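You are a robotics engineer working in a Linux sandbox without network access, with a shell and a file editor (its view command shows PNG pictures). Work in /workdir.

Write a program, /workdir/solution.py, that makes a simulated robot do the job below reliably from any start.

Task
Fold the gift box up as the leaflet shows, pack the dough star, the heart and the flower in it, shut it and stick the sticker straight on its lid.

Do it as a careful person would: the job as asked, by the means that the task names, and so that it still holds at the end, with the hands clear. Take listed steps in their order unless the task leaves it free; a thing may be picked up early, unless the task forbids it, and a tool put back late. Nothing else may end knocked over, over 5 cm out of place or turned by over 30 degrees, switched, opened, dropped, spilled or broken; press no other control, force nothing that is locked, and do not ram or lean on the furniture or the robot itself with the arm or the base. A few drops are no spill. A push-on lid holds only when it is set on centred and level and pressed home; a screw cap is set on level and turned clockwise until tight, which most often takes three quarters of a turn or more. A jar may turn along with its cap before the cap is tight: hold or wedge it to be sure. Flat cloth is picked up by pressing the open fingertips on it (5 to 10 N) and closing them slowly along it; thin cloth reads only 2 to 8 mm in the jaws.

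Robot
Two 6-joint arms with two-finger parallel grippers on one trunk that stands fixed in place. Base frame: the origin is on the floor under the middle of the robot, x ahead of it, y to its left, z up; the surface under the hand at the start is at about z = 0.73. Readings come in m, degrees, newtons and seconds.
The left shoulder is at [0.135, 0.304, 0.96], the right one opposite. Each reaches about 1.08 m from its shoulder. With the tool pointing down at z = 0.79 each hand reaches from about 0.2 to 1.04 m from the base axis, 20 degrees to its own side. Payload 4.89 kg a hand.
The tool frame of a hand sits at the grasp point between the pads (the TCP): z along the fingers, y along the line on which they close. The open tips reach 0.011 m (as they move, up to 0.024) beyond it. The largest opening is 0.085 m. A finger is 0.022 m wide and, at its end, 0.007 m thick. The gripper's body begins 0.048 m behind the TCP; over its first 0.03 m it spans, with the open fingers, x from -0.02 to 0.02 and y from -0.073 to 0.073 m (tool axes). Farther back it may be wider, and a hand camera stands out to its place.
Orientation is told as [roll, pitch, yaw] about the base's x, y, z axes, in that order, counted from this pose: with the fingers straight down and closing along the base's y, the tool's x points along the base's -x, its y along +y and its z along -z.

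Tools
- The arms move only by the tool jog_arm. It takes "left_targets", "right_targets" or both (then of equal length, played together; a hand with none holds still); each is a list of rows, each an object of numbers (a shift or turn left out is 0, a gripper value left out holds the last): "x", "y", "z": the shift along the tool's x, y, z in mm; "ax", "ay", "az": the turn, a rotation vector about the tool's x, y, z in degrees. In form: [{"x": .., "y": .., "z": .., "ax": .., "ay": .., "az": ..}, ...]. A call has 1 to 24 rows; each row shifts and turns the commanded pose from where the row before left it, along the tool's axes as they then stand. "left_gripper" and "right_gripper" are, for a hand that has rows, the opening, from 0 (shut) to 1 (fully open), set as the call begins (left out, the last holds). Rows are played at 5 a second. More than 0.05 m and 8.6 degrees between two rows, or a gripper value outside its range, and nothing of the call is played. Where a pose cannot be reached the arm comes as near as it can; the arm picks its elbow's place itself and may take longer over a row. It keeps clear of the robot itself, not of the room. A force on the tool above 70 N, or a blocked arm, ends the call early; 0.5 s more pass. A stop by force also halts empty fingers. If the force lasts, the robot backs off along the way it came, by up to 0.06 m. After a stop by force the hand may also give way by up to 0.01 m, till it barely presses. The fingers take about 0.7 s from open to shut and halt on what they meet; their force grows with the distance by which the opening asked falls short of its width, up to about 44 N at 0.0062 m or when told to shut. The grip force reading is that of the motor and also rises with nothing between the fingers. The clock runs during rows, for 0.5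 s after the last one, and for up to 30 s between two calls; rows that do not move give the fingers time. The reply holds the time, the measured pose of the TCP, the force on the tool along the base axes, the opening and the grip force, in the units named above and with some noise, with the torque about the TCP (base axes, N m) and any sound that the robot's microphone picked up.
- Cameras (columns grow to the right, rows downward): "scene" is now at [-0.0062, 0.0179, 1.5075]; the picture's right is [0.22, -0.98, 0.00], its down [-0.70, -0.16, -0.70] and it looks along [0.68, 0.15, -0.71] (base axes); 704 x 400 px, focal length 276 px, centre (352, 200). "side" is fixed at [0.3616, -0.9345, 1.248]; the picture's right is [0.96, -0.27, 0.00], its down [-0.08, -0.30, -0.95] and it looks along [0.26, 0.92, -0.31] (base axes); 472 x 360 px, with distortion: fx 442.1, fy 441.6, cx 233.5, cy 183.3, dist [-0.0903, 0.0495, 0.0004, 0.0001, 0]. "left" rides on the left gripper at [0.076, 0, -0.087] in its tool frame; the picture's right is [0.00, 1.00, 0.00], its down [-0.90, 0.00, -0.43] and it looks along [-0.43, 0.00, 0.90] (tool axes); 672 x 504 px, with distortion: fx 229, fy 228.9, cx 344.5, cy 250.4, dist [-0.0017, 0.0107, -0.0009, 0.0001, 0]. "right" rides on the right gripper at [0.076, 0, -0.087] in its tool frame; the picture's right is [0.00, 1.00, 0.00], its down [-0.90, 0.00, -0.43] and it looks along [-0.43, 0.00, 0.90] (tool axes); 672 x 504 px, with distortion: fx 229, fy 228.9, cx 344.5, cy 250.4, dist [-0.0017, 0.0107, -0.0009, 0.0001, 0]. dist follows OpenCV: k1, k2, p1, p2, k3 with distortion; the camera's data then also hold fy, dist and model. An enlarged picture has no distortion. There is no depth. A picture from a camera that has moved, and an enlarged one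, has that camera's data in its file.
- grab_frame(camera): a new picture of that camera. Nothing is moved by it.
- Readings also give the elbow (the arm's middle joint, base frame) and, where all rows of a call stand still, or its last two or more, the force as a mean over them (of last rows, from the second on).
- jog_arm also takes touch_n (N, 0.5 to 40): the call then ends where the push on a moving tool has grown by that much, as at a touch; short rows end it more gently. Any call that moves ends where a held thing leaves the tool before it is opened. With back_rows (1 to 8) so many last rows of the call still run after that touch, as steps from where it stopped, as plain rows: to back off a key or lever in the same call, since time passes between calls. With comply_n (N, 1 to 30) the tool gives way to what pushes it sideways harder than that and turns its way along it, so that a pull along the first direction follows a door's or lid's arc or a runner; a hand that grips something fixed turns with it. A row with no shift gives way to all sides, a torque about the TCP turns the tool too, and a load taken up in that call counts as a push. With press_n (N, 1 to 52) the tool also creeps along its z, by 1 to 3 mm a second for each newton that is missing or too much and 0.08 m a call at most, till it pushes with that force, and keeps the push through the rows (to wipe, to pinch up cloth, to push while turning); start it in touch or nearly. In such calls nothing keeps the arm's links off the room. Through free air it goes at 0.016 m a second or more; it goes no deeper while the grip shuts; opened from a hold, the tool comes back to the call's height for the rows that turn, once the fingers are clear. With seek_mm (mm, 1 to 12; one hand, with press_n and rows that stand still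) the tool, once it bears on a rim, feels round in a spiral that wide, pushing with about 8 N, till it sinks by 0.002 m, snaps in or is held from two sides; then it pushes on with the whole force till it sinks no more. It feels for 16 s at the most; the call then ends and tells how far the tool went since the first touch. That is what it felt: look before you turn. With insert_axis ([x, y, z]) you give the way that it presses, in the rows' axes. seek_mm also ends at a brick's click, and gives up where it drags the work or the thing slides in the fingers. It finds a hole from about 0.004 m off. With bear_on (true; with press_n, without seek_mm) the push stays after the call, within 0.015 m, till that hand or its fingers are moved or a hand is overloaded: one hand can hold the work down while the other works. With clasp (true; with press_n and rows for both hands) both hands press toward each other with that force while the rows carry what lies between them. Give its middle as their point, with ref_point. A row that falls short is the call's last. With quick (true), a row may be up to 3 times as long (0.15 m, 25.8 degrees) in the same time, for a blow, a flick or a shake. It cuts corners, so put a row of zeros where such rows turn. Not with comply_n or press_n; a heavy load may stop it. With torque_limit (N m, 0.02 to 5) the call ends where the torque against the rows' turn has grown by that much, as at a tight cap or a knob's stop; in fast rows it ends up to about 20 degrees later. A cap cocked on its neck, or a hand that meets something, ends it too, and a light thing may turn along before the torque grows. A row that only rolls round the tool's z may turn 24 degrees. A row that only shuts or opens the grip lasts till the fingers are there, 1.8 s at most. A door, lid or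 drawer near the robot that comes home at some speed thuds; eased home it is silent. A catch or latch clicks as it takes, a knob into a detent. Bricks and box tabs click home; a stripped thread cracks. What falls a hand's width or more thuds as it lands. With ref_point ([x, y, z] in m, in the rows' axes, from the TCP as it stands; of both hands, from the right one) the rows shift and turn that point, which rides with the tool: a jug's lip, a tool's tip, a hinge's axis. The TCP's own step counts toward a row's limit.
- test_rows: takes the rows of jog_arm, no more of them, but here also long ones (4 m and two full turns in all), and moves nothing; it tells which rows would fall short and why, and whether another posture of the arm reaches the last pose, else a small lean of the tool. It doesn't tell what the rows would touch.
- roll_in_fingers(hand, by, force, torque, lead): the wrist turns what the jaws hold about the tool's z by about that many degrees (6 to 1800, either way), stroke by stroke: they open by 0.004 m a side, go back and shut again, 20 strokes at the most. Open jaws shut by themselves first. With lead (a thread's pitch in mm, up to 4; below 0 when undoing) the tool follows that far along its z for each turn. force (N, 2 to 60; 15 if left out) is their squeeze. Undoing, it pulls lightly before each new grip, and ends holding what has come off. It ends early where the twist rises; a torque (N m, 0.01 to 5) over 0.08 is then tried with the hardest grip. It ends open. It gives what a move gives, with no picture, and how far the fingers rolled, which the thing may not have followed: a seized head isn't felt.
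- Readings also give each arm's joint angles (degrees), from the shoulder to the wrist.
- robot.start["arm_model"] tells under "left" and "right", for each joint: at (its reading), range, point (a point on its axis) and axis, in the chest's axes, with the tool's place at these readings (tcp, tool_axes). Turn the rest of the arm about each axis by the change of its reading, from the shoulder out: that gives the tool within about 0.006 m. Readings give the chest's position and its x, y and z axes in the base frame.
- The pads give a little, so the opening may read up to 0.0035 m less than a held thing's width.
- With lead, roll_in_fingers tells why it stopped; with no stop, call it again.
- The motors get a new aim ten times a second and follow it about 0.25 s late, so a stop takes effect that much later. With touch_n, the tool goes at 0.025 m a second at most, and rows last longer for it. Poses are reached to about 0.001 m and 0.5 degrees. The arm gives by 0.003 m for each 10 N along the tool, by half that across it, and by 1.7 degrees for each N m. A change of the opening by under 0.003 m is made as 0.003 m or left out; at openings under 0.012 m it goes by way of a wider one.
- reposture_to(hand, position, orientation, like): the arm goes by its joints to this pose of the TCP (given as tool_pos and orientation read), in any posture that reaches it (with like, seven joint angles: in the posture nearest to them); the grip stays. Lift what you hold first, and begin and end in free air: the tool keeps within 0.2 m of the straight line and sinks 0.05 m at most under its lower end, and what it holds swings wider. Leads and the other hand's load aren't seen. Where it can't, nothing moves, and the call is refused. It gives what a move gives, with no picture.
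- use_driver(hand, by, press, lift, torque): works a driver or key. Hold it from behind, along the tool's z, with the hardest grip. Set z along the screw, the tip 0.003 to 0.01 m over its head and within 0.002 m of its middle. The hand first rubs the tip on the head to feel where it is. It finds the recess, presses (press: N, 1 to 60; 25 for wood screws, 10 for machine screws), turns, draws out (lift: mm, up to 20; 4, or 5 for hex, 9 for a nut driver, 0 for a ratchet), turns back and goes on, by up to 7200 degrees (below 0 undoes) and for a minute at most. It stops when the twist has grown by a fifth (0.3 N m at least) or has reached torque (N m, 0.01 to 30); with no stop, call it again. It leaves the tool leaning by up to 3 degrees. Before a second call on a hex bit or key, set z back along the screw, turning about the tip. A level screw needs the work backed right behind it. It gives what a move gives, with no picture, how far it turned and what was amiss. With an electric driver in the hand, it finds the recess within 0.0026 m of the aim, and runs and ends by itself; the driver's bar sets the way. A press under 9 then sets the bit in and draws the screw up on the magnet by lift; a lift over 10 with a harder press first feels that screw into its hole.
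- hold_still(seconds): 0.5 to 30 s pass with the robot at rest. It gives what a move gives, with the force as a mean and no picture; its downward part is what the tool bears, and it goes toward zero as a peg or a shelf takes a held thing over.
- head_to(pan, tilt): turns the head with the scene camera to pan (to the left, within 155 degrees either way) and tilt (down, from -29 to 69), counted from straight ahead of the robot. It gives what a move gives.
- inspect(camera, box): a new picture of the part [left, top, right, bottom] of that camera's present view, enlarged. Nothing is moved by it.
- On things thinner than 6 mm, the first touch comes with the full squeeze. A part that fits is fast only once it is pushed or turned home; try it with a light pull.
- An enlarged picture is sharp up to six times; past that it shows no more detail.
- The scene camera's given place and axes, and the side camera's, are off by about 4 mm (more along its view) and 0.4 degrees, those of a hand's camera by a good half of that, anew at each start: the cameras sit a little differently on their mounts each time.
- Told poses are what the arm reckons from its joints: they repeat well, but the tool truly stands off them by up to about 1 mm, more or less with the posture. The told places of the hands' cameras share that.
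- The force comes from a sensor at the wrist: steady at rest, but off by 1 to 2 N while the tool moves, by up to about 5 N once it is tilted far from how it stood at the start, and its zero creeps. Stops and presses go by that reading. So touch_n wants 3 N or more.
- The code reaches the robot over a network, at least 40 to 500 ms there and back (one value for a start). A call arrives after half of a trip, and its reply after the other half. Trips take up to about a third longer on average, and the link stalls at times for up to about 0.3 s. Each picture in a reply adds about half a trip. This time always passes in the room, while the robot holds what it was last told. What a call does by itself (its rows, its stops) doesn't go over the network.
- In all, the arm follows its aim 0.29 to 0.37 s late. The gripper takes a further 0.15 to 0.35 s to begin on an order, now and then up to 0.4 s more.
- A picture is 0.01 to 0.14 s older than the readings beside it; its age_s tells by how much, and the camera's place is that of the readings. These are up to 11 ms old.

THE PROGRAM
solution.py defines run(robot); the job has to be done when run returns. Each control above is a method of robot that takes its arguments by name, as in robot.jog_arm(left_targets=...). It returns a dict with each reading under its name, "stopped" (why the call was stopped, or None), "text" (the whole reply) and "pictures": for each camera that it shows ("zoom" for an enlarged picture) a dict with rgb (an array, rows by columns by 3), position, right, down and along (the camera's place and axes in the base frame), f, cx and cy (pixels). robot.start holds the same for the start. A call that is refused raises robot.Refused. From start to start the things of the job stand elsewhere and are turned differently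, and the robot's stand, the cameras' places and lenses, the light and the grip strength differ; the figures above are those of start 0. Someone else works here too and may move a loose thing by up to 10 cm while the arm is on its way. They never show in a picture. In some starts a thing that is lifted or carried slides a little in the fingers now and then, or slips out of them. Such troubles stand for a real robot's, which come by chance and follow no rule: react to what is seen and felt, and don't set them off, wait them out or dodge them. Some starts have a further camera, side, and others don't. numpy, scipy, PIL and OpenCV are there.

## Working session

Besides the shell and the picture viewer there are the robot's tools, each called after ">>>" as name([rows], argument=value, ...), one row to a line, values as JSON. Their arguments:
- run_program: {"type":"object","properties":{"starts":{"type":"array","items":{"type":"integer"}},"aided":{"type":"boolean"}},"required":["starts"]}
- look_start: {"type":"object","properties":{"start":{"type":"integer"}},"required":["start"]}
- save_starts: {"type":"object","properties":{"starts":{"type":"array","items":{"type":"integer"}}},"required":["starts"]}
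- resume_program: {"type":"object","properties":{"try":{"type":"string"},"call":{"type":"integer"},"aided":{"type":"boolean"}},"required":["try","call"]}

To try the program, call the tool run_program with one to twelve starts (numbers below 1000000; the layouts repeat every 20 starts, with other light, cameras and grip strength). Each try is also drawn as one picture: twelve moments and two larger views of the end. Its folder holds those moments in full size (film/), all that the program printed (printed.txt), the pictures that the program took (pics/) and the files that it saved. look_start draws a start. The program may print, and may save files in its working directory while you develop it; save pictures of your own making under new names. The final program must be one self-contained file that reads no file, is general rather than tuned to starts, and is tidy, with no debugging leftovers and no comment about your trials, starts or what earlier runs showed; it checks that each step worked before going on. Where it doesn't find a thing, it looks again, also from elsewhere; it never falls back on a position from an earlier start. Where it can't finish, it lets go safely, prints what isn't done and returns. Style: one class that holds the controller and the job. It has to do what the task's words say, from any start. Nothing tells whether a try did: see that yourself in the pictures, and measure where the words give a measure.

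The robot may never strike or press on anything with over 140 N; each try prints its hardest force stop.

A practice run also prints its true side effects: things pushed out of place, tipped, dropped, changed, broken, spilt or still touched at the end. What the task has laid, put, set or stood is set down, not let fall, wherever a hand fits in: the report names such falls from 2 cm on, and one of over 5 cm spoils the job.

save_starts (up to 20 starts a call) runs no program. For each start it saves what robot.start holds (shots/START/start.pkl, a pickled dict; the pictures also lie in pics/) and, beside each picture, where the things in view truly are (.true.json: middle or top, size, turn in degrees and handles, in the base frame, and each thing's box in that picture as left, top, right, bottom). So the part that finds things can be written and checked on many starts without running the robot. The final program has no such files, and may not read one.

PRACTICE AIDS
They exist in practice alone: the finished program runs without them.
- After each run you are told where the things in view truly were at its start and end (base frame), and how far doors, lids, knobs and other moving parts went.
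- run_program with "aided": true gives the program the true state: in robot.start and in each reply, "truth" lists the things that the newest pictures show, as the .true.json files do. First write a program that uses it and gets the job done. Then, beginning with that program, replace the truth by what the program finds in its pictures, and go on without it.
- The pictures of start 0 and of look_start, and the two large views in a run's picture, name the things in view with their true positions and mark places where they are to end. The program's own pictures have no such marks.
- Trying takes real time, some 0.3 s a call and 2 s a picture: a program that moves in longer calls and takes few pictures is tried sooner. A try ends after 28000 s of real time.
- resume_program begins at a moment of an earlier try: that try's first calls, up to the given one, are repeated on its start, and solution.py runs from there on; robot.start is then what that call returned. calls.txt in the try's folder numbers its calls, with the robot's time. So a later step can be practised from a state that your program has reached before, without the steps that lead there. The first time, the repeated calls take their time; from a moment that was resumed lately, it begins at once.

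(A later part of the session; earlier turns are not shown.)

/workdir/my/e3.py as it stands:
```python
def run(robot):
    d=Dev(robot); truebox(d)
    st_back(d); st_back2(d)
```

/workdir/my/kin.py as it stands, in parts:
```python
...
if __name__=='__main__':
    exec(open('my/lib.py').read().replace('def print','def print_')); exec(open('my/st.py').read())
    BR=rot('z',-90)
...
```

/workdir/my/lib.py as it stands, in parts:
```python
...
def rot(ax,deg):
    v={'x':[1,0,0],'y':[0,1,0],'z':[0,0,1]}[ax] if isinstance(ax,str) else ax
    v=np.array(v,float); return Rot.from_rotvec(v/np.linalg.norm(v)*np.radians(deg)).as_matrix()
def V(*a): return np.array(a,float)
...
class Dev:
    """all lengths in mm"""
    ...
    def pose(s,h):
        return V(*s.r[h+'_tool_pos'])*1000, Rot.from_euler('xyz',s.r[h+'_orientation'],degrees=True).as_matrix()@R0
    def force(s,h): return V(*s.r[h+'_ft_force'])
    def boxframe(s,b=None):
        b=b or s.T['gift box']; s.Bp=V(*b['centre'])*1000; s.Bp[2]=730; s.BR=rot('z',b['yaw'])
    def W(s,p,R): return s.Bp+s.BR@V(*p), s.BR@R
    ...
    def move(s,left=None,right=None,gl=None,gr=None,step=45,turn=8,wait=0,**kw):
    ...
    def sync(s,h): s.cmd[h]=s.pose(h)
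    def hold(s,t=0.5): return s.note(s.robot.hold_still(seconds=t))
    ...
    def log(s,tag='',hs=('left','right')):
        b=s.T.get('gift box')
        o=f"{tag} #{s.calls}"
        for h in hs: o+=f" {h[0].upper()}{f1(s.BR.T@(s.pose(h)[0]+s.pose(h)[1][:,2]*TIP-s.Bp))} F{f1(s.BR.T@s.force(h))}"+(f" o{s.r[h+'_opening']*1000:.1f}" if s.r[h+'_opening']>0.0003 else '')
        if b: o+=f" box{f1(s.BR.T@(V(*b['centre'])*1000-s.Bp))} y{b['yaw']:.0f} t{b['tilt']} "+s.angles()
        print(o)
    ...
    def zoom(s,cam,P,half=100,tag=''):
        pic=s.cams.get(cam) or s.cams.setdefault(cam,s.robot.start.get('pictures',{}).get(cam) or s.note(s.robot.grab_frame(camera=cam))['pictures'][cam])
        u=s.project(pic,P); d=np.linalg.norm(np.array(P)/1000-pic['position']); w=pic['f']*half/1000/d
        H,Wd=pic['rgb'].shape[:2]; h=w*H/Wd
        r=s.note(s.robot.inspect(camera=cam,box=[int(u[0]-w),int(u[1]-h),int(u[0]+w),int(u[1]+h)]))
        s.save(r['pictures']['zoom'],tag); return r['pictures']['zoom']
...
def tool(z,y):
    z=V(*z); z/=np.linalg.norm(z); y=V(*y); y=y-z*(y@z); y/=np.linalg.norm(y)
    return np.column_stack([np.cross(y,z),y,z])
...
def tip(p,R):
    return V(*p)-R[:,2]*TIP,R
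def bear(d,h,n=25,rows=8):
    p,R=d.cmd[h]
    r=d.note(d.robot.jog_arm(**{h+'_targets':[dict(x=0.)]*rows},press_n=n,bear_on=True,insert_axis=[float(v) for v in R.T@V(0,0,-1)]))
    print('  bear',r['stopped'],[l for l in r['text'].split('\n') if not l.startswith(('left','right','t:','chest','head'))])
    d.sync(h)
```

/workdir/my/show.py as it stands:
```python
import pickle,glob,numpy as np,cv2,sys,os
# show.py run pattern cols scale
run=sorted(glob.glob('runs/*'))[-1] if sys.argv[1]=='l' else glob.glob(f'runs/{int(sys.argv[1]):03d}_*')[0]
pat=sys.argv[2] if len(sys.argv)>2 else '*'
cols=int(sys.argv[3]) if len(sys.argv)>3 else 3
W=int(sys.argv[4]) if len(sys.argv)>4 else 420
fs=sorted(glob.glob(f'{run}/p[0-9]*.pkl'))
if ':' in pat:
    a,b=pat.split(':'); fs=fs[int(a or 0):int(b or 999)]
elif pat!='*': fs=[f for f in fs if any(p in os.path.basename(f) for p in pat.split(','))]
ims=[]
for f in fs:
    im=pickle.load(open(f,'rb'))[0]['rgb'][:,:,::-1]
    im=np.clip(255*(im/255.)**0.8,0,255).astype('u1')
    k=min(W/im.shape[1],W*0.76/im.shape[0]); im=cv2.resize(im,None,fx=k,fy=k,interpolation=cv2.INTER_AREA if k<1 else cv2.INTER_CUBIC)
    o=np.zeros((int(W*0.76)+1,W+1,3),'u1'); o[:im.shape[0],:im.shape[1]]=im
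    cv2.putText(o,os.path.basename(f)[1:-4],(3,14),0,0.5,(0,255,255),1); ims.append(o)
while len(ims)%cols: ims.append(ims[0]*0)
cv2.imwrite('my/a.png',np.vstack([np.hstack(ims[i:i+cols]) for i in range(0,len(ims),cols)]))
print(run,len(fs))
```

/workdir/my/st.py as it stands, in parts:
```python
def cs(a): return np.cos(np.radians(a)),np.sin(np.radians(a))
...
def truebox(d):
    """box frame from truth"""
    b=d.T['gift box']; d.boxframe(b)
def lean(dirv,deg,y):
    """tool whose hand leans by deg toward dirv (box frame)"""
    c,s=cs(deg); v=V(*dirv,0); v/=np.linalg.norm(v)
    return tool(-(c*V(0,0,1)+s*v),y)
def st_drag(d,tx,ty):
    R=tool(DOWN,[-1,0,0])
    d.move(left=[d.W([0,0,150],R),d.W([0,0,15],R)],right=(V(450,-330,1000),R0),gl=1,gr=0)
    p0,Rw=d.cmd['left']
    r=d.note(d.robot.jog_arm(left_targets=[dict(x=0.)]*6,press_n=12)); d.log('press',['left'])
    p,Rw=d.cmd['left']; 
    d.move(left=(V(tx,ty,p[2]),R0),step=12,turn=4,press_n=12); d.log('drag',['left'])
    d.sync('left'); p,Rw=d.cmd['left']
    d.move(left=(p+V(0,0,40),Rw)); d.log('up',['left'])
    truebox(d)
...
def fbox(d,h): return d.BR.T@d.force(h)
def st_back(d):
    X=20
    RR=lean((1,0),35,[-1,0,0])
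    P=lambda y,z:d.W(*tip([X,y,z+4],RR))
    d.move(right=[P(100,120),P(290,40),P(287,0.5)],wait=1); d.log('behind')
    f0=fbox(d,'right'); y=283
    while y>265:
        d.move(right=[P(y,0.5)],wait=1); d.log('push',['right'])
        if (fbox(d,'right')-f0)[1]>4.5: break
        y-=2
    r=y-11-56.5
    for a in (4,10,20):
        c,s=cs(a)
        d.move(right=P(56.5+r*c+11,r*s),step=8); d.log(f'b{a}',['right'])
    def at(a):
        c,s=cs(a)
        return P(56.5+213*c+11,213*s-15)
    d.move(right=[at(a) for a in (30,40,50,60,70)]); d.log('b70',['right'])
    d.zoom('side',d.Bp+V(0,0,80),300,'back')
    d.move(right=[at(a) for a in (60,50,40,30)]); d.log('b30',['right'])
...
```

>>> resume_program(try="018_start3", call=12, aided=true)

```text
start 3: the program ran to its end; ended at 66 s after 23 calls; force stops 0; side effects: home box left side is still touched; picture: runs/019_start3/film.png
truly, at the start (base frame, m): gift box middle [0.649, 0.024, 0.731], turned -80.0 degrees; dough star middle [0.665, 0.351, 0.739], turned -47.0 degrees; gift box inside top [0.653, 0.024, 0.733], turned -80.0 degrees; heart middle [0.76, 0.276, 0.739], turned -90.0 degrees; flower middle [0.918, 0.359, 0.739], turned -170.0 degrees; sticker middle [0.847, -0.273, 0.805], turned -109.0 degrees; gift box right front ear middle [0.585, -0.098, 0.731], turned to -0.0 degrees (shut 90.0, open 0.0); gift box front wall middle [0.566, 0.01, 0.731], turned to 0.0 degrees (shut 90.0, open 0.0); gift box right outer wall middle [0.668, -0.091, 0.731], turned to -0.0 degrees (shut 90.0, open 0.0); gift box right wall top middle [0.673, -0.121, 0.731], turned to 0.0 degrees (shut 90.0, open 0.0); gift box right inner wall middle [0.678, -0.151, 0.731], turned to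 0.0 degrees (shut 90.0, open 0.0); leg piece middle [0.629, 0.499, 0.735], turned 25.0 degrees; gift box right back ear middle [0.748, -0.071, 0.731], turned to 0.0 degrees (shut 90.0, open 0.0); dough bead middle [0.71, 0.485, 0.748], turned 90.0 degrees; gift box left front ear middle [0.549, 0.118, 0.731], turned to -0.0 degrees (shut 90.0, open 0.0); gift box back wall middle [0.732, 0.038, 0.731], turned to -0.0 degrees (shut 90.0, open 0.0)
truly, at the end (base frame, m): gift box middle [0.605, 0.007, 0.732], turned -83.0 degrees; dough star middle [0.665, 0.351, 0.739], turned -47.0 degrees; gift box inside top [0.609, 0.007, 0.733], turned -83.0 degrees; heart middle [0.76, 0.276, 0.739], turned -90.0 degrees; flower middle [0.918, 0.359, 0.739], turned -170.0 degrees; sticker middle [0.847, -0.273, 0.805], turned -109.0 degrees; gift box left wall top middle [0.586, 0.152, 0.731], turned to 1.1 degrees (shut 90.0, open 0.0); gift box left outer wall middle [0.59, 0.122, 0.731], turned to -0.1 degrees (shut 90.0, open 0.0); gift box left inner wall middle [0.582, 0.182, 0.732], turned to 0.2 degrees (shut 90.0, open 0.0); gift box left front ear middle [0.528, 0.108, 0.757], turned to -0.6 degrees (shut 90.0, open 0.0); gift box left back ear middle [0.673, 0.126, 0.732], turned to 0.6 degrees (shut 90.0, open 0.0); gift box front wall middle [0.543, -0.001, 0.758], turned to 76.7 degrees (shut 90.0, open 0.0); gift box back wall middle [0.688, 0.018, 0.732], turned to -0.0 degrees (shut 90.0, open 0.0); gift box left lid wing middle [0.759, 0.125, 0.732], turned to 0.3 degrees (shut 90.0, open 0.0); gift box lid middle [0.77, 0.028, 0.732], turned to -0.0 degrees (shut 90.0, open 0.0); gift box right lid wing middle [0.784, -0.068, 0.732], turned to 0.2 degrees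 (shut 90.0, open 0.0)
truly, parts that move: gift box right front ear turns from 90 (shut) to 0 (open) degrees: -0 at the start, -0.7 to 0.4 on the way, -0.6 at the end; gift box front wall turns from 90 (shut) to 0 (open) degrees: 0 at the start, 0 to 134.6 on the way, 76.7 at the end; gift box right outer wall turns from 90 (shut) to 0 (open) degrees: -0 at the start, -0 to 0.1 on the way, 0.1 at the end; gift box right wall top turns from 90 (shut) to 0 (open) degrees: 0 at the start, 0 to 0 on the way, -0 at the end; gift box right inner wall turns from 90 (shut) to 0 (open) degrees: 0 at the start, 0 to 0 on the way, 0 at the end; gift box right back ear turns from 90 (shut) to 0 (open) degrees: 0 at the start, 0 to 0.4 on the way, 0.4 at the end; gift box left front ear turns from 90 (shut) to 0 (open) degrees: -0 at the start, -0.7 to 0.5 on the way, -0.6 at the end; gift box back wall turns from 90 (shut) to 0 (open) degrees: -0 at the start, -0 to 1.4 on the way, -0 at the end
```

```bash
cd /workdir && my/l; python3 my/show.py l '*' 3 460
```

```text
behind #1 L(-39.3,14.5,6.7) F(0.2,1.4,19.8) R(19.1,287.2,4.7) F(1.3,1.0,0.7) box(0.0,0.0,1.0) y-82 t0 fw=77 lbe=1 lfe=-1
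push #2 R(18.6,283.9,5.1) F(1.3,0.6,0.4) box(0.0,0.0,1.0) y-82 t0 fw=77 lbe=1 lfe=-1
push #3 R(18.5,281.4,5.1) F(1.1,1.2,0.3) box(0.0,0.0,1.0) y-82 t0 fw=77 lbe=1 lfe=-1
push #4 R(18.5,280.1,5.4) F(1.0,1.9,0.5) box(0.0,0.0,1.0) y-82 t0 fw=77 lbe=1 lfe=-1
push #5 R(19.8,279.3,4.4) F(2.1,5.5,-0.2) box(-0.1,-1.0,1.0) y-82 t0 fw=77 lbe=1 lfe=-1
push #6 R(20.1,278.0,5.8) F(2.5,9.7,0.0) box(-0.3,-2.0,1.0) y-82 t0 fw=77 lbe=1 lfe=-1
b4 #7 R(20.4,277.1,18.9) F(3.0,9.7,0.5) box(-0.3,-2.0,1.0) y-83 t0 bw=1 fw=77 lbe=1 lfe=-1 L=3 Tf=1
b10 #8 R(18.7,272.2,40.5) F(1.1,0.8,0.2) box(-0.3,-2.0,1.0) y-83 t0 fw=77 lbe=1 lfe=-1 Tf=1
b20 #9 R(18.8,263.1,75.6) F(1.5,0.7,-0.4) box(-0.3,-2.0,1.0) y-83 t0 fw=77 lbe=1 lfe=-1 Tf=1
b70 #10 R(19.4,141.0,189.3) F(1.1,0.7,0.0) box(-0.3,-2.0,1.0) y-83 t0 fw=77 lbe=1 lfe=-1
b30 #13 R(18.6,253.1,95.8) F(1.7,0.5,0.5) box(-0.3,-2.0,1.0) y-83 t0 fw=77 lbe=1 lfe=-1 Tf=1
  bear None []
hold #16 L(-120.8,-16.0,6.5) F(2.2,-3.6,25.0) o35.5 R(14.6,254.9,95.8) F(0.9,1.1,-0.1) box(-1.0,0.1,2.0) y-83 t0 fw=77 lbe=1 lfe=-1 lwT=1 Tf=1
b120 #17 L(-120.8,-16.0,6.5) F(1.8,-2.8,24.4) o35.5 R(9.8,-30.8,176.1) F(0.7,0.8,0.3) box(-1.0,0.1,2.0) y-83 t0 fw=77 lbe=1 lfe=-1 lwT=1 rfe=-1
b135 #18 L(-120.8,-16.0,6.5) F(2.1,-3.2,24.6) o35.5 R(9.8,-71.4,144.2) F(1.0,0.9,0.1) box(-1.0,0.1,2.0) y-83 t0 fw=77 lbe=1 lfe=-1 lwT=1 rfe=-1
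b145 #19 L(-120.8,-15.9,6.5) F(1.9,-3.3,24.8) o35.5 R(9.2,-93.9,118.0) F(1.1,0.8,0.0) box(-1.0,0.1,2.0) y-83 t0 fw=77 lbe=1 lfe=-1 lwT=1 rfe=-1
b150 #20 L(-120.8,-15.9,6.5) F(2.4,-3.0,25.0) o35.5 R(9.7,-102.5,103.7) F(1.2,0.9,0.7) box(-1.0,0.1,2.0) y-83 t0 fw=77 lbe=1 lfe=-1 lwT=1 rfe=-1
rel #22 L(-120.9,-15.8,6.5) F(2.4,-3.3,24.9) o35.5 R(9.9,141.6,189.0) F(1.4,0.4,-0.2) box(-1.0,0.1,2.0) y-83 t0 fw=77 lbe=1 lfe=-1 lwT=1
runs/019_start3 3
```

View /workdir/my/a.png

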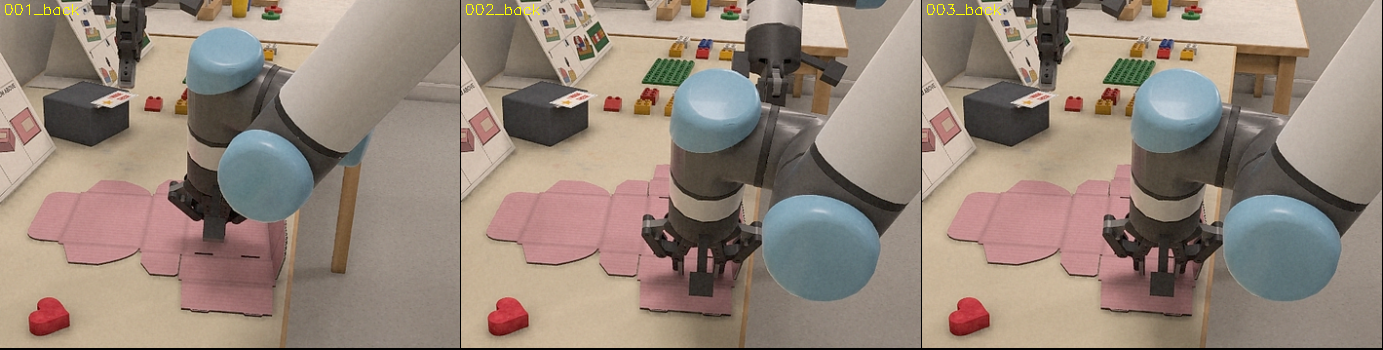

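```bash
cd /workdir
python3 - <<'E'
s=open('my/st.py').read()
s=s[:s.index('def st_back')]+'''SG=dict(left=-1,right=1); OTHER=dict(left='right',right='left')
def G(h,g): return {'g'+h[0]:g}
def slab(h,deg): return lean((SG[h],0),deg,[0,-SG[h],0])
def about(pose,c,Q):
    c=V(*c); return c+Q@(pose[0]-c),Q@pose[1]
def rise(d,h,dz):
    d.sync(h); p,R=d.cmd[h]; d.move(**{h:(p+V(0,0,dz),R)})
def st_back(d):
    RL=lean((-1,0),60,[0,-1,0])
    rise(d,'left',30); truebox(d)
    pin=tip([20,-57.5,15],slab('right',10))
    up=lambda q,dz:(q[0]+V(0,0,dz),q[1])
    d.move(left=[d.W(*tip([-100,15,120],slab('left',0))),d.W(*tip([-180,160,120],lean((-1,0),20,[-1,0,0]))),d.W(*tip([-170,170,45],RL))],
           right=[d.W(*tip([150,-100,150],slab('right',10))),d.W(*up(pin,70)),d.W(*up(pin,70))],gr=0.55)
    d.move(right=d.W(*pin)); d.move(right=d.W(*pin),gr=0,wait=4); d.log('pinch')
    d.move(right=[d.W(*about(up(pin,3),[0,-56.5,0],rot('x',b))) for b in (0,11,22,33)]); d.log('pitch')
    d.move(left=[d.W(*tip([-150,170,16],RL)),d.W(*tip([-100,170,16],RL))]); d.log('under')
    d.zoom('side',d.Bp+V(50,0,30),260,'under')
    d.move(right=[d.W(*about(pin,[0,-56.5,0],rot('x',b))) for b in (22,14)])
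    q=about(pin,[0,-56.5,0],rot('x',14))
    d.move(right=d.W(*q),gr=0.4,wait=3); d.log('let go')
    RH=slab('right',20)
    d.move(right=[d.W(q[0]-q[1][:,2]*65,q[1]),d.W(*tip([15,-10,80],RH))]);
    d.move(right=[d.W(*tip([15,-10,30],RH)),d.W(*tip([15,-10,10],RH))],gr=0,step=15)
    bear(d,'right',25); d.log('hold')
    def at(a):
        c,s=cs(a); off=22*c+12.5*s
        return d.W(*tip([-100,56.5+120*c+off*s,1.5+120*s-off*c],RL))
    d.move(left=[at(a) for a in (22,30,40)]); d.log('40')
    d.move(left=[at(a) for a in (50,60,70)]); d.log('70')
    d.zoom('side',d.Bp+V(50,0,30),260,'70')
    d.move(left=[at(a) for a in (60,50,40,28)]); d.log('rel')
def st_back2(d):
    rise(d,'right',30); truebox(d)
    RH=slab('right',30); X=-10
    RL=lean((-1,0),35,[-1,0,0])
    P=lambda y,z:d.W(*tip([X,y,z+4],RL))
    d.move(right=[d.W(*tip([120,-15,40],RH)),d.W(*tip([120,-15,40],RH)),d.W(*tip([120,-15,12],RH))],gr=0.4,
           left=[d.W(*tip([-170,170,60],lean((-1,0),60,[0,-1,0]))),d.W(*tip([-170,265,100],RL)),P(265,95)])
    bear(d,'right',25); d.log('hold')
    def at(a):
        c,s=cs(a)
        if a<=90: return P(56.5+213*c+11,213*s-15)
        return P(56.5+198*c+11,198*s)
    d.move(left=[at(a) for a in range(30,121,10)]); d.log('b120')
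    for a in (135,145,150):
        d.move(left=at(a),step=15,wait=2); d.log(f'b{a}')
    d.zoom('side',d.Bp+V(0,0,80),300,'back')
    d.move(left=[at(a) for a in range(140,69,-10)]); d.log('rel')
    d.zoom('side',d.Bp+V(0,0,80),300,'back')
'''
open('my/st.py','w').write(s)
E
my/b
```

```text
(no output)
```

>>> resume_program(try="018_start3", call=12, aided=true)

```text
start 3: the program ran to its end; ended at 86 s after 28 calls; force stops 0; side effects: home box right side is still touched; picture: runs/020_start3/film.png
truly, at the start (base frame, m): gift box middle [0.649, 0.024, 0.731], turned -80.0 degrees; dough star middle [0.665, 0.351, 0.739], turned -47.0 degrees; gift box inside top [0.653, 0.024, 0.733], turned -80.0 degrees; heart middle [0.76, 0.276, 0.739], turned -90.0 degrees; flower middle [0.918, 0.359, 0.739], turned -170.0 degrees; sticker middle [0.847, -0.273, 0.805], turned -109.0 degrees; gift box right front ear middle [0.585, -0.098, 0.731], turned to -0.0 degrees (shut 90.0, open 0.0); gift box front wall middle [0.566, 0.01, 0.731], turned to 0.0 degrees (shut 90.0, open 0.0); gift box right outer wall middle [0.668, -0.091, 0.731], turned to -0.0 degrees (shut 90.0, open 0.0); gift box right wall top middle [0.673, -0.121, 0.731], turned to 0.0 degrees (shut 90.0, open 0.0); gift box right inner wall middle [0.678, -0.151, 0.731], turned to 0.0 degrees (shut 90.0, open 0.0); leg piece middle [0.629, 0.499, 0.735], turned 25.0 degrees; gift box right back ear middle [0.748, -0.071, 0.731], turned to 0.0 degrees (shut 90.0, open 0.0); dough bead middle [0.71, 0.485, 0.748], turned 90.0 degrees; gift box left front ear middle [0.549, 0.118, 0.731], turned to -0.0 degrees (shut 90.0, open 0.0); gift box back wall middle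 [0.732, 0.038, 0.731], turned to -0.0 degrees (shut 90.0, open 0.0)
truly, at the end (base frame, m): gift box middle [0.605, -0.001, 0.732], turned -85.0 degrees; dough star middle [0.665, 0.351, 0.739], turned -47.0 degrees; gift box inside top [0.609, -0.001, 0.733], turned -85.0 degrees; heart middle [0.772, 0.26, 0.739], turned -80.0 degrees; flower middle [0.918, 0.359, 0.739], turned -170.0 degrees; sticker middle [0.847, -0.273, 0.805], turned -109.0 degrees; gift box right wall top middle [0.616, -0.148, 0.731], turned to 1.0 degrees (shut 90.0, open 0.0); gift box right outer wall middle [0.614, -0.117, 0.731], turned to -0.1 degrees (shut 90.0, open 0.0); gift box right inner wall middle [0.619, -0.178, 0.732], turned to -0.0 degrees (shut 90.0, open 0.0); gift box right front ear middle [0.551, -0.116, 0.757], turned to -0.6 degrees (shut 90.0, open 0.0); gift box right back ear middle [0.696, -0.104, 0.732], turned to 0.3 degrees (shut 90.0, open 0.0); gift box front wall middle [0.542, -0.006, 0.758], turned to 76.8 degrees (shut 90.0, open 0.0); gift box back wall middle [0.689, 0.005, 0.732], turned to 0.0 degrees (shut 90.0, open 0.0); gift box right lid wing middle [0.779, -0.085, 0.732], turned to 0.2 degrees (shut 90.0, open 0.0); gift box lid middle [0.771, 0.012, 0.732], turned to -0.0 degrees (shut 90.0, open 0.0); gift box left lid wing middle [0.764, 0.109, 0.732], turned to 0.0 degrees (shut 90.0, open 0.0)
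truly, parts that move: gift box right front ear turns from 90 (shut) to 0 (open) degrees: -0 at the start, -0.7 to -0 on the way, -0.6 at the end; gift box front wall turns from 90 (shut) to 0 (open) degrees: 0 at the start, 0 to 90 on the way, 76.8 at the end; gift box right outer wall turns from 90 (shut) to 0 (open) degrees: -0 at the start, -0.1 to -0 on the way, -0.1 at the end; gift box right wall top turns from 90 (shut) to 0 (open) degrees: 0 at the start, 0 to 1 on the way, 1 at the end; gift box right inner wall turns from 90 (shut) to 0 (open) degrees: 0 at the start, 0 to 0 on the way, -0 at the end; gift box right back ear turns from 90 (shut) to 0 (open) degrees: 0 at the start, 0 to 0.4 on the way, 0.3 at the end; gift box left front ear turns from 90 (shut) to 0 (open) degrees: -0 at the start, -0.7 to -0 on the way, -0.6 at the end; gift box back wall turns from 90 (shut) to 0 (open) degrees: -0 at the start, -0 to 0.5 on the way, 0 at the end
```

```bash
cd /workdir && my/l; python3 my/show.py l '*' 4 400
```

```text
pinch #5 L(-170.7,167.2,35.6) F(1.4,0.0,2.2) R(19.8,-57.6,15.9) F(0.3,0.4,0.7) o2.9 box(-0.1,-1.0,2.0) y-82 t0 fw=90 lbe=1 lfe=-1 rfe=-1
pitch #6 L(-170.7,167.2,35.6) F(1.7,0.2,2.5) R(19.3,-67.2,15.7) F(1.2,-0.8,0.2) o2.9 box(-0.4,-3.0,3.0) y-82 t1 fw=56 lbe=1 lfe=-1 rfe=-1
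under #7 L(-104.6,170.0,10.7) F(-8.5,3.8,13.8) R(21.8,-68.8,15.1) F(6.5,-5.0,-0.4) o3.5 box(5.5,-3.8,2.0) y-85 t1 fw=57 lbe=1 lfe=-1 rfe=-1
let go #11 L(-102.0,168.9,9.1) F(-2.1,1.6,10.9) R(19.7,-61.4,15.1) F(0.6,-0.6,0.3) o33.9 box(7.6,-3.1,1.0) y-85 t0 fw=77 lbe=1 lfe=-1 rfe=-1
  bear None []
hold #14 L(-101.9,168.7,9.1) F(-1.4,2.7,9.8) R(13.9,-10.7,5.9) F(1.5,-6.5,25.0) box(6.7,-3.0,1.0) y-85 t0 fw=77 lbe=1 lfe=-1 rfe=-1
40 #15 L(-100.5,162.1,49.9) F(1.1,0.8,1.6) R(14.0,-10.6,5.9) F(1.8,-6.2,24.4) box(6.7,-3.0,1.0) y-85 t0 fw=77 lbe=1 lfe=-1 rfe=-1
70 #16 L(-100.8,114.5,98.5) F(1.7,0.5,1.2) R(14.0,-10.5,5.9) F(1.8,-5.8,24.9) box(6.7,-3.0,1.0) y-85 t0 fw=77 lbe=1 lfe=-1 rfe=-1
rel #18 L(-100.5,172.6,25.3) F(2.2,0.5,2.5) R(14.0,-10.4,5.9) F(1.9,-6.0,25.4) box(6.7,-3.0,1.0) y-85 t0 fw=77 lbe=1 lfe=-1 rfe=-1
  bear None []
hold #21 L(-12.5,263.6,88.2) F(0.3,0.8,0.8) R(120.0,-13.7,6.9) F(0.0,-2.9,25.6) o35.5 box(0.0,0.0,2.0) y-85 t0 fw=77 rfe=-1 rwT=1
b120 #22 L(-10.7,-32.3,167.0) F(0.9,1.1,0.9) R(120.0,-13.6,6.9) F(-0.0,-2.5,25.7) o35.5 box(0.0,0.0,2.0) y-85 t0 fw=77 lfe=-1 rfe=-1 rwT=1
b135 #23 L(-10.8,-73.0,136.3) F(0.5,1.3,1.1) R(120.0,-13.6,6.9) F(-0.1,-2.7,25.4) o35.5 box(0.1,1.0,2.0) y-85 t0 fw=77 lfe=-1 rfe=-1 rwT=1
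b145 #24 L(-10.4,-96.1,110.1) F(0.5,1.1,1.0) R(120.0,-13.6,6.9) F(-0.1,-2.5,25.4) o35.5 box(0.1,1.0,2.0) y-85 t0 fw=77 lfe=-1 rfe=-1 rwT=1
b150 #25 L(-11.1,-105.2,95.8) F(0.9,1.4,1.5) R(120.0,-13.5,6.9) F(0.2,-2.2,25.3) o35.5 box(0.1,1.0,2.0) y-85 t0 fw=77 lfe=-1 rfe=-1 rwT=1
rel #27 L(-11.0,140.1,178.5) F(0.8,0.0,0.7) R(120.1,-13.5,6.9) F(0.1,-2.8,25.9) o35.5 box(0.1,1.0,2.0) y-85 t0 fw=77 rfe=-1 rwT=1
runs/020_start3 4
```

View /workdir/my/a.png

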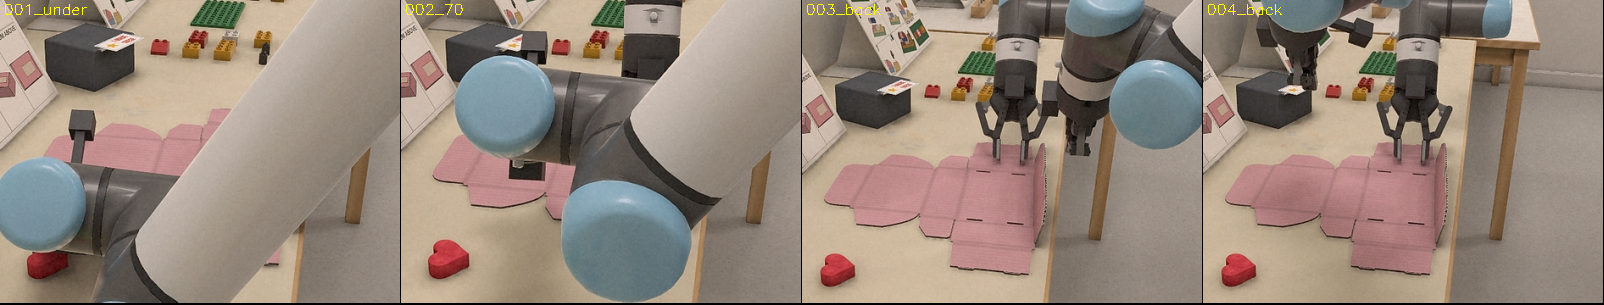

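```bash
cd /workdir
python3 - <<'E'
s=open('my/st.py').read()
s=s[:s.index('def st_drag')]+'''SG=dict(left=-1,right=1); OTHER=dict(left='right',right='left')
def G(h,g): return {'g'+h[0]:g}
def slab(h,deg): return lean((SG[h],0),deg,[0,-SG[h],0])
def blade(d2,deg): return lean(d2,deg,[-1,0,0])
def about(pose,c,Q):
    c=V(*c); return c+Q@(pose[0]-c),Q@pose[1]
def fbox(d,h): return d.BR.T@d.force(h)
def rise(d,h,dz):
    d.sync(h); p,R=d.cmd[h]; d.move(**{h:(p+V(0,0,dz),R)},wait=1); d.sync(h)
def T(d,x,y,z,R): return d.W(*tip([x,y,z],R))
def st_drag(d,tx,ty):
    P=lambda h,z:T(d,SG[h]*150,0,z,blade((SG[h],0),10))
    d.move(left=[P('left',150),P('left',20)],right=[P('right',150),P('right',20)],gl=0,gr=0)
    d.move(left=P('left',0),right=P('right',0),step=7,wait=1); d.log('press')
    d.boxframe(dict(centre=[tx/1000,ty/1000,0],yaw=-90))
    d.move(left=P('left',0),right=P('right',0),step=12,turn=4); d.log('drag')
    d.move(left=P('left',60),right=P('right',60)); d.log('up')
    truebox(d)
def st_break(d):
    RL=slab('left',25); X=35
    P=lambda y,z,t:T(d,X,y,z,blade((0,-1),t))
    RH=blade((-1,0),25)
    d.move(left=[T(d,-30,76,60,RH),T(d,-30,76,30,RH),T(d,-30,76,10,RH)],right=[P(-150,80,40),P(-140,-5,40),P(-112,-22,40)])
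    bear(d,'left',22); d.log('hold')
    def at(a):
        c,s=cs(a); t=max(10,40-a*0.6); ct,st=cs(t)
        e=V(56.5-168*c,168*s)                     # the card's edge
        e=e+13*V(st,-ct)+11*V(-ct,-st)
        return P(e[0],e[1],t)
    d.move(right=[at(a) for a in (0,5,10,17,25)],step=15); d.log('25')
    d.move(right=[at(a) for a in (35,45,55,65,72)]); d.log('72')
    d.zoom('side',d.Bp+V(0,0,60),260,'break')
    d.move(right=[at(a) for a in (60,50,40,30,20)]+[P(-150,40,30)]); d.log('rel')
    rise(d,'left',30)
    d.move(left=[T(d,-40,60,130,RL),T(d,-40,15,60,RL)]); d.log('over')
    d.move(left=[T(d,-40,18,35,RL),T(d,-40,15,20,RL),T(d,-40,15,10,RL)],step=10)
    bear(d,'left',22); d.log('hold')
    d.zoom('side',d.Bp+V(0,0,60),260,'break')
def st_front(d):
    truebox(d)
    X=40; y0=-56.5
    P=lambda y,z,t:T(d,X,y,z,blade((0,-1),t))
    d.move(right=[P(-140,-10,35),P(-112,-22,35)]); d.log('under')
    d.move(right=[P(-105,-10,35),P(-102,5,35),P(-98,20,30)],step=8); d.log('lift')
    def at(a):
        c,s=cs(a)
        if a<=90: return P(y0-(55*c+1.5*s)-11,max(1,55*s-11),0)
        return P(y0-(45*c+1.5*s)-11,1.5+45*s-1.5*c,0)
    d.move(right=[P(-92,28,20),P(-86,34,10),at(85)]); d.log('85')
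    truebox(d)
    d.move(right=[at(a) for a in np.linspace(90,144,8)],wait=2); d.log('142')
    d.hold(5)
    d.move(right=[at(a) for a in np.linspace(130,70,5)]+[P(-100,120,0)]); d.log('rel')
def st_back(d):
    rise(d,'left',30); truebox(d)
    RH=slab('left',30); X=10
    RR=blade((1,0),35)
    P=lambda y,z:T(d,X,y,z+4,RR)
    d.move(left=[T(d,-120,-15,40,RH),T(d,-120,-15,40,RH),T(d,-120,-15,12,RH)],gl=0.4,
           right=[P(0,200),P(275,170),P(275,85)])
    bear(d,'left',22); d.log('hold')
    def at(a):
        c,s=cs(a)
        if a<=90: return P(56.5+213*c+11,213*s-15)
        return P(56.5+198*c+11,198*s)
    d.move(right=[at(a) for a in range(30,121,10)]); d.log('b120')
    for a in (135,143,148):
        d.move(right=at(a),step=15,wait=2); d.log(f'b{a}')
    d.zoom('side',d.Bp+V(0,0,80),300,'back'); d.hold(5)
    d.move(right=[at(a) for a in range(140,69,-10)]); d.log('rel')
    d.zoom('side',d.Bp+V(0,0,80),300,'back')
'''
open('my/st.py','w').write(s)
E
cat > my/e3.py <<'E'
def run(robot):
    d=Dev(robot); truebox(d)
    st_drag(d,591,0); st_break(d); st_front(d); st_back(d)
E
my/b
```

```text
(no output)
```

>>> run_program(starts=[3], aided=true)

```text
start 3: the program ran to its end; ended at 72 s after 32 calls; force stops 0; side effects: home box left side is still touched; picture: runs/021_start3/film.png
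truly, at the start (base frame, m): gift box middle [0.649, 0.024, 0.731], turned -80.0 degrees; dough star middle [0.665, 0.351, 0.739], turned -47.0 degrees; gift box inside top [0.653, 0.024, 0.733], turned -80.0 degrees; heart middle [0.76, 0.276, 0.739], turned -90.0 degrees; flower middle [0.918, 0.359, 0.739], turned -170.0 degrees; sticker middle [0.847, -0.273, 0.805], turned -109.0 degrees; gift box right front ear middle [0.585, -0.098, 0.731], turned to -0.0 degrees (shut 90.0, open 0.0); gift box front wall middle [0.566, 0.01, 0.731], turned to 0.0 degrees (shut 90.0, open 0.0); gift box right outer wall middle [0.668, -0.091, 0.731], turned to -0.0 degrees (shut 90.0, open 0.0); gift box right wall top middle [0.673, -0.121, 0.731], turned to 0.0 degrees (shut 90.0, open 0.0); gift box right inner wall middle [0.678, -0.151, 0.731], turned to 0.0 degrees (shut 90.0, open 0.0); leg piece middle [0.629, 0.499, 0.735], turned 25.0 degrees; gift box right back ear middle [0.748, -0.071, 0.731], turned to 0.0 degrees (shut 90.0, open 0.0); dough bead middle [0.71, 0.485, 0.748], turned 90.0 degrees; gift box left front ear middle [0.549, 0.118, 0.731], turned to -0.0 degrees (shut 90.0, open 0.0); gift box back wall middle [0.732, 0.038, 0.731], turned to -0.0 degrees (shut 90.0, open 0.0)
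truly, at the end (base frame, m): gift box middle [0.617, -0.003, 0.732], turned -77.0 degrees; dough star middle [0.665, 0.351, 0.739], turned -47.0 degrees; gift box inside top [0.62, -0.002, 0.733], turned -77.0 degrees; heart middle [0.76, 0.276, 0.739], turned -90.0 degrees; flower middle [0.918, 0.359, 0.739], turned -170.0 degrees; sticker middle [0.847, -0.273, 0.805], turned -109.0 degrees; gift box left wall top middle [0.582, 0.14, 0.731], turned to 0.8 degrees (shut 90.0, open 0.0); gift box left outer wall middle [0.59, 0.109, 0.731], turned to -0.1 degrees (shut 90.0, open 0.0); gift box left front ear middle [0.532, 0.089, 0.757], turned to -0.6 degrees (shut 90.0, open 0.0); gift box left inner wall middle [0.575, 0.169, 0.732], turned to 0.4 degrees (shut 90.0, open 0.0); gift box left back ear middle [0.67, 0.122, 0.741], turned to 1.2 degrees (shut 90.0, open 0.0); gift box front wall middle [0.558, -0.017, 0.758], turned to 81.4 degrees (shut 90.0, open 0.0); gift box back wall middle [0.697, 0.016, 0.741], turned to 20.7 degrees (shut 90.0, open 0.0); gift box tuck flap middle [0.843, 0.051, 0.798], turned to -0.0 degrees (shut 90.0, open 0.0); gift box lid middle [0.772, 0.034, 0.77], turned to 0.0 degrees (shut 90.0, open 0.0); gift box left lid wing middle [0.75, 0.128, 0.771], turned to 1.3 degrees (shut 90.0, open 0.0)
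truly, parts that move: gift box right front ear turns from 90 (shut) to 0 (open) degrees: -0 at the start, -9.9 to -0 on the way, -0.6 at the end; gift box front wall turns from 90 (shut) to 0 (open) degrees: 0 at the start, 0 to 139.5 on the way, 81.4 at the end; gift box right outer wall turns from 90 (shut) to 0 (open) degrees: -0 at the start, -0 to 1.4 on the way, 0.2 at the end; gift box right wall top turns from 90 (shut) to 0 (open) degrees: 0 at the start, -0.2 to 0 on the way, -0.2 at the end; gift box right inner wall turns from 90 (shut) to 0 (open) degrees: 0 at the start, 0 to 0.2 on the way, 0.2 at the end; gift box right back ear turns from 90 (shut) to 0 (open) degrees: 0 at the start, 0 to 0 on the way, -0 at the end; gift box left front ear turns from 90 (shut) to 0 (open) degrees: -0 at the start, -9.9 to -0 on the way, -0.6 at the end; gift box back wall turns from 90 (shut) to 0 (open) degrees: -0 at the start, -0 to 55.6 on the way, 20.7 at the end
```

```bash
cd /workdir && my/l; python3 my/show.py l '*' 4 400
```

```text
press #2 L(-150.2,0.0,2.6) F(-0.5,-0.8,6.9) R(150.3,0.5,3.2) F(1.2,-1.3,6.4) box(0.0,0.0,2.0) y-80 t0 
drag #3 L(-150.8,0.8,2.6) F(-1.8,1.6,7.6) R(149.2,1.8,3.0) F(-0.5,2.9,6.0) box(-3.0,9.0,2.0) y-88 t0 
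up #4 L(-150.6,-0.1,59.5) F(0.3,0.1,0.5) R(149.7,0.4,59.2) F(0.2,0.4,-0.4) box(-3.0,9.0,2.0) y-88 t0 
  bear None []
hold #6 L(-30.0,75.1,2.9) F(-0.6,-5.3,21.9) R(35.7,-112.1,-21.8) F(0.7,-2.2,0.3) box(1.0,-0.0,2.0) y-88 t0 
25 #7 L(-29.8,76.1,3.0) F(-0.3,-3.1,21.6) R(35.4,-100.7,53.4) F(0.2,-1.7,-1.8) box(1.2,5.0,24.0) y-88 t23 bw=23 fw=5 low=2 row=1
72 #8 L(-32.6,82.2,6.4) F(-1.3,21.9,23.3) R(36.9,-8.7,141.8) F(5.3,-15.3,-3.6) box(2.3,37.9,55.0) y-80 t57 bw=56 fw=22 lbe=2 lfe=-5 lLW=3 low=3 L=2 row=1
rel #10 L(-31.7,78.3,2.8) F(-4.5,0.6,21.5) R(35.5,-149.7,39.7) F(1.2,-0.5,0.2) box(6.4,11.8,22.0) y-81 t21 bw=21 fw=8 lbe=2 lLW=1 low=3
over #12 L(-40.1,15.0,60.6) F(0.6,0.2,0.3) R(35.6,-149.3,39.3) F(1.1,-0.7,0.3) box(6.4,11.8,22.0) y-81 t21 bw=21 fw=8 lbe=1 lfe=-1 lLW=1 low=1
  bear None []
hold #14 L(-40.3,15.4,6.6) F(-0.6,-4.5,22.3) R(35.5,-149.7,39.6) F(0.9,-0.8,0.1) box(6.2,6.8,1.0) y-81 t0 bw=21 fw=8 lbe=1 lLW=1 low=1
under #16 L(-45.1,14.4,6.6) F(-0.5,-3.8,22.2) R(40.3,-114.2,-21.9) F(-0.9,-8.6,2.9) box(0.0,0.0,1.0) y-81 t0 bw=21 fw=8 lbe=1 lLW=1 low=1 row=1
lift #17 L(-44.8,16.8,6.6) F(0.3,-0.0,22.5) R(40.6,-98.2,18.0) F(1.0,-3.6,-3.9) box(0.9,5.9,1.0) y-79 t0 bw=21 fw=36 lbe=1 lLW=1 low=1
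85 #18 L(-44.6,17.3,6.6) F(1.4,3.3,22.5) R(40.6,-74.3,43.7) F(-0.5,-3.0,-0.4) box(1.3,7.9,1.0) y-78 t0 bw=21 fw=74 lbe=1 lLW=1 low=1
142 #19 L(-45.0,12.1,6.6) F(1.9,4.8,21.4) R(39.8,-32.0,31.7) F(0.3,-6.4,4.8) box(0.2,1.0,1.0) y-77 t0 bw=21 fw=139 lbe=1 lfe=-9 rfe=-9
rel #21 L(-45.1,12.1,6.6) F(1.5,4.0,22.3) R(40.1,-100.1,119.8) F(0.1,0.2,-0.3) box(0.2,1.0,1.0) y-77 t0 bw=21 fw=81 lbe=1 lfe=-1 lLW=1 rfe=-1
  TXT right hand out of reach, approached as far as the arm can: row 12 (row 12: joint 3 at its end (1 is at the shoulder); short by 0.007 m and 0.0 degrees)
  bear None []
hold #24 L(-120.0,-15.2,7.9) F(1.1,-0.2,2.0) o33.9 R(11.1,268.2,174.7) F(0.8,0.4,-0.1) box(0.0,0.0,2.0) y-77 t0 bw=21 fw=81 lbe=1 lfe=-1 lLW=1
b120 #25 L(-119.8,-14.6,6.6) F(-0.7,-4.5,21.2) o35.2 R(9.8,-31.5,176.5) F(1.2,1.5,-0.2) box(0.0,0.0,2.0) y-77 t0 bw=21 fw=81 lbe=1 lfe=-1 lLW=1 lwT=1 rfe=-1
b135 #26 L(-119.8,-14.6,6.6) F(-0.5,-4.5,21.3) o35.2 R(9.4,-72.3,144.9) F(1.2,1.3,0.6) box(0.0,0.0,2.0) y-77 t0 bw=21 fw=81 lbe=1 lfe=-1 lLW=1 lwT=1 rfe=-1
b143 #27 L(-119.8,-14.6,6.6) F(-0.4,-4.3,21.2) o35.2 R(9.7,-90.8,124.2) F(1.5,0.7,0.6) box(0.0,0.0,2.0) y-77 t0 bw=21 fw=81 lbe=1 lfe=-1 lLW=1 lwT=1 rfe=-1
b148 #28 L(-119.8,-14.6,6.6) F(-0.4,-4.5,21.3) o35.2 R(9.8,-100.8,109.5) F(0.8,0.7,0.6) box(0.0,0.0,2.0) y-77 t0 bw=21 fw=81 lbe=1 lfe=-1 lLW=1 lwT=1 rfe=-1
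rel #31 L(-119.7,-14.5,6.6) F(-0.6,-4.9,21.9) o35.2 R(9.6,140.3,189.1) F(1.0,1.2,-0.3) box(0.2,1.0,2.0) y-77 t0 bw=21 fw=81 lbe=1 lfe=-1 lLW=1 lwT=1
runs/021_start3 4
```

View /workdir/my/a.png

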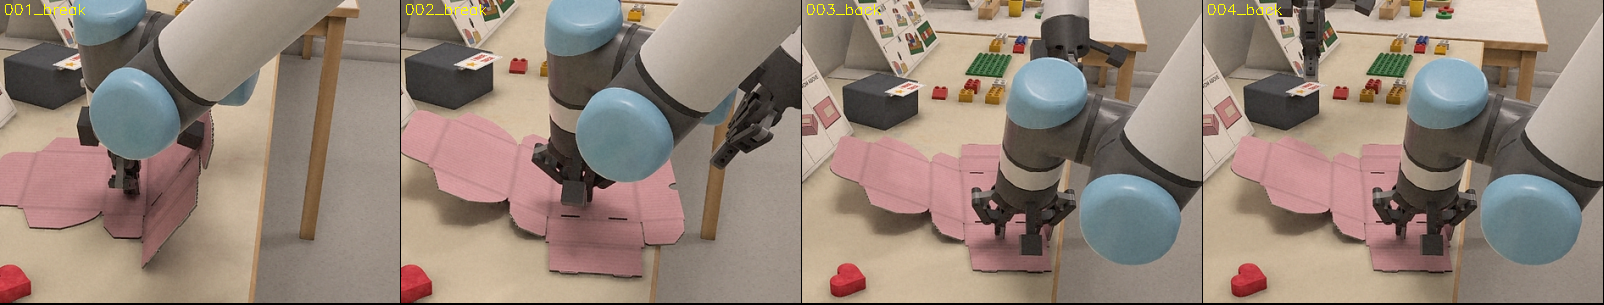

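```bash
cd /workdir && python3 - <<'E'
s=open('my/st.py').read()
s=s[:s.index('def st_break')]+'''def leans(sx,sy,y):
    """hand leaning sx degrees toward +x and sy toward +y"""
    return tool(-V(np.tan(np.radians(sx)),np.tan(np.radians(sy)),1),y)
def st_break(d):
    RL=slab('left',30); X=25
    P=lambda y,z,t:T(d,X,y,z,leans(15,-t,[-1,0,0]))
    RH=leans(-22,15,[0,1,0])
    d.move(left=[T(d,-15,78,60,RH),T(d,-15,78,30,RH),T(d,-15,78,10,RH)],right=[P(-150,80,40),P(-140,-5,40),P(-114,-20,40)])
    bear(d,'left',30); d.log('hold')
    def at(a):
        c,s=cs(a); t=max(15,40-a*0.5); ct,st=cs(t)
        e=V(56.5-168*c,168*s)                     # the card's edge
        e=e+13*V(st,-ct)+11*V(-ct,-st)
        return P(e[0],e[1],t)
    d.move(right=[at(a) for a in (0,5,10,17,25)],step=15); d.log('25')
    d.move(right=[at(a) for a in (35,45,55,64)]); d.log('64')
    d.move(right=[at(a) for a in (50,40,30,20)]+[P(-150,40,30)]); d.log('rel')
    rise(d,'left',30)
    d.move(left=[T(d,-22,60,110,RL),T(d,-22,15,60,RL)]); d.log('over')
    d.move(left=[T(d,-22,18,35,RL),T(d,-22,15,20,RL),T(d,-22,15,10,RL)],step=10)
    bear(d,'left',30); d.log('hold')
def st_front(d):
    truebox(d)
    X=24; y0=-56.5
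    P=lambda y,z,t:T(d,X,y,z,leans(25,-t,[-1,0,0]))
    d.move(right=[P(-140,-10,35),P(-116,-20,35)]); d.log('under')
    d.move(right=[P(-107,-8,35),P(-102,5,35),P(-98,20,30)],step=8); d.log('lift')
    def at(a):
        c,s=cs(a)
        if a<=90: return P(y0-(55*c+1.5*s)-11,max(1,55*s-11),0)
        return P(y0-(45*c+1.5*s)-11,1.5+45*s-1.5*c+3,0)
    d.move(right=[P(-92,28,20),P(-86,34,10),at(85)]); d.log('85')
    truebox(d)
    d.move(right=[at(a) for a in np.linspace(90,144,8)],wait=2); d.log('142')
    d.hold(5)
    d.move(right=[at(a) for a in np.linspace(130,70,5)]+[P(-100,120,0)]); d.log('rel')
def st_back(d):
    rise(d,'left',30); truebox(d)
    RH=slab('left',30); RR=blade((1,0),45)
    def at(a,x=54):
        c,s=cs(a); off=11*s+(36*c if c>0 else -5*c)+1.5
        return T(d,x,56.5+183*c+off*s,1.5+183*s-off*c,RR)
    d.move(left=[T(d,-120,-15,40,RH),T(d,-120,-15,40,RH),T(d,-120,-15,12,RH)],gl=0.4,
           right=[T(d,150,0,160,RR),T(d,160,240,130,RR),T(d,110,240,45,RR)])
    bear(d,'left',22); d.log('hold')
    d.move(right=[at(18,90),at(18)]); d.log('under')
    d.move(right=[at(a) for a in range(30,71,10)]); d.log('b70')
    d.move(right=[at(a) for a in range(80,121,10)]); d.log('b120')
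    for a in (135,143,147):
        d.move(right=at(a),step=15,wait=2); d.log(f'b{a}')
    d.zoom('side',d.Bp+V(0,0,80),300,'back'); d.hold(5)
    d.move(right=[at(a) for a in range(140,69,-10)]+[at(65,160)]); d.log('rel')
    d.zoom('side',d.Bp+V(0,0,80),300,'back')
def pinch(d,h,x=30):
    sg=SG[h]; R=slab(h,25); truebox(d)
    pin=tip([sg*x,-57.5,17],R)
    up=lambda k:(pin[0]-R[:,2]*k,R)
    d.move(**{h:[d.W(*up(110)),d.W(*up(65))]},**G(h,0.55))
    d.move(**{h:d.W(*pin)}); d.move(**{h:d.W(*pin)},**G(h,0),wait=5); d.log('pinch')
def unpinch(d,h):
    p,R=d.cmd[h]
    d.move(**{h:(p,R)},**G(h,0.4),wait=4); d.move(**{h:(p-R[:,2]*90,R)})
def st_ears(d,h):
    sg=SG[h]; truebox(d)
    for sy in (-1,1):
        def at(f,dz=0,r=33):
            c,s=cs(f); k=np.clip((f-30)/100,0,1)
            R=leans(sg*(45-15*k),-sy*(20*k),[-1,0,0])
            off=1.5+11*abs(c)+9*abs(s)
            return T(d,sg*(85+r*c+off*s),sy*(58.5-r*s+off*c),22+dz,R)
        def up(f,k):
            p,R=at(f); return p-R[:,2]*k,R
        d.move(**{h:[up(-25,130),up(-25,40),at(-25)]},**G(h,0)); d.log('behind',[h])
        d.move(**{h:[at(f) for f in (0,20,40,60,80,100,120,135)]}); d.log('135',[h])
        for f in (150,165,175):
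            d.move(**{h:at(f)},wait=1); d.log(f'{f}',[h])
        d.hold(2)
        d.zoom('scene',d.Bp+V(0,0,30),200,'ear')
        d.move(**{h:[at(f) for f in (150,130,110,90,70)]+[up(70,130)]}); d.log('rel',[h])
'''
open('my/st.py','w').write(s)
E
cat > my/e3.py <<'E'
def run(robot):
    d=Dev(robot); truebox(d)
    st_drag(d,585,0); st_break(d); st_front(d); st_back(d)
    rise(d,'left',40)
    d.move(right=T(d,200,-50,200,blade((1,0),30)),left=T(d,-120,-50,150,slab('left',25)))
    pinch(d,'left'); st_ears(d,'right')
    unpinch(d,'left'); d.move(left=T(d,-220,-50,200,blade((-1,0),30)))
    pinch(d,'right'); st_ears(d,'left')
    d.zoom('scene',d.Bp+V(0,0,30),200,'ear')
E
my/b
```

```text
(no output)
```

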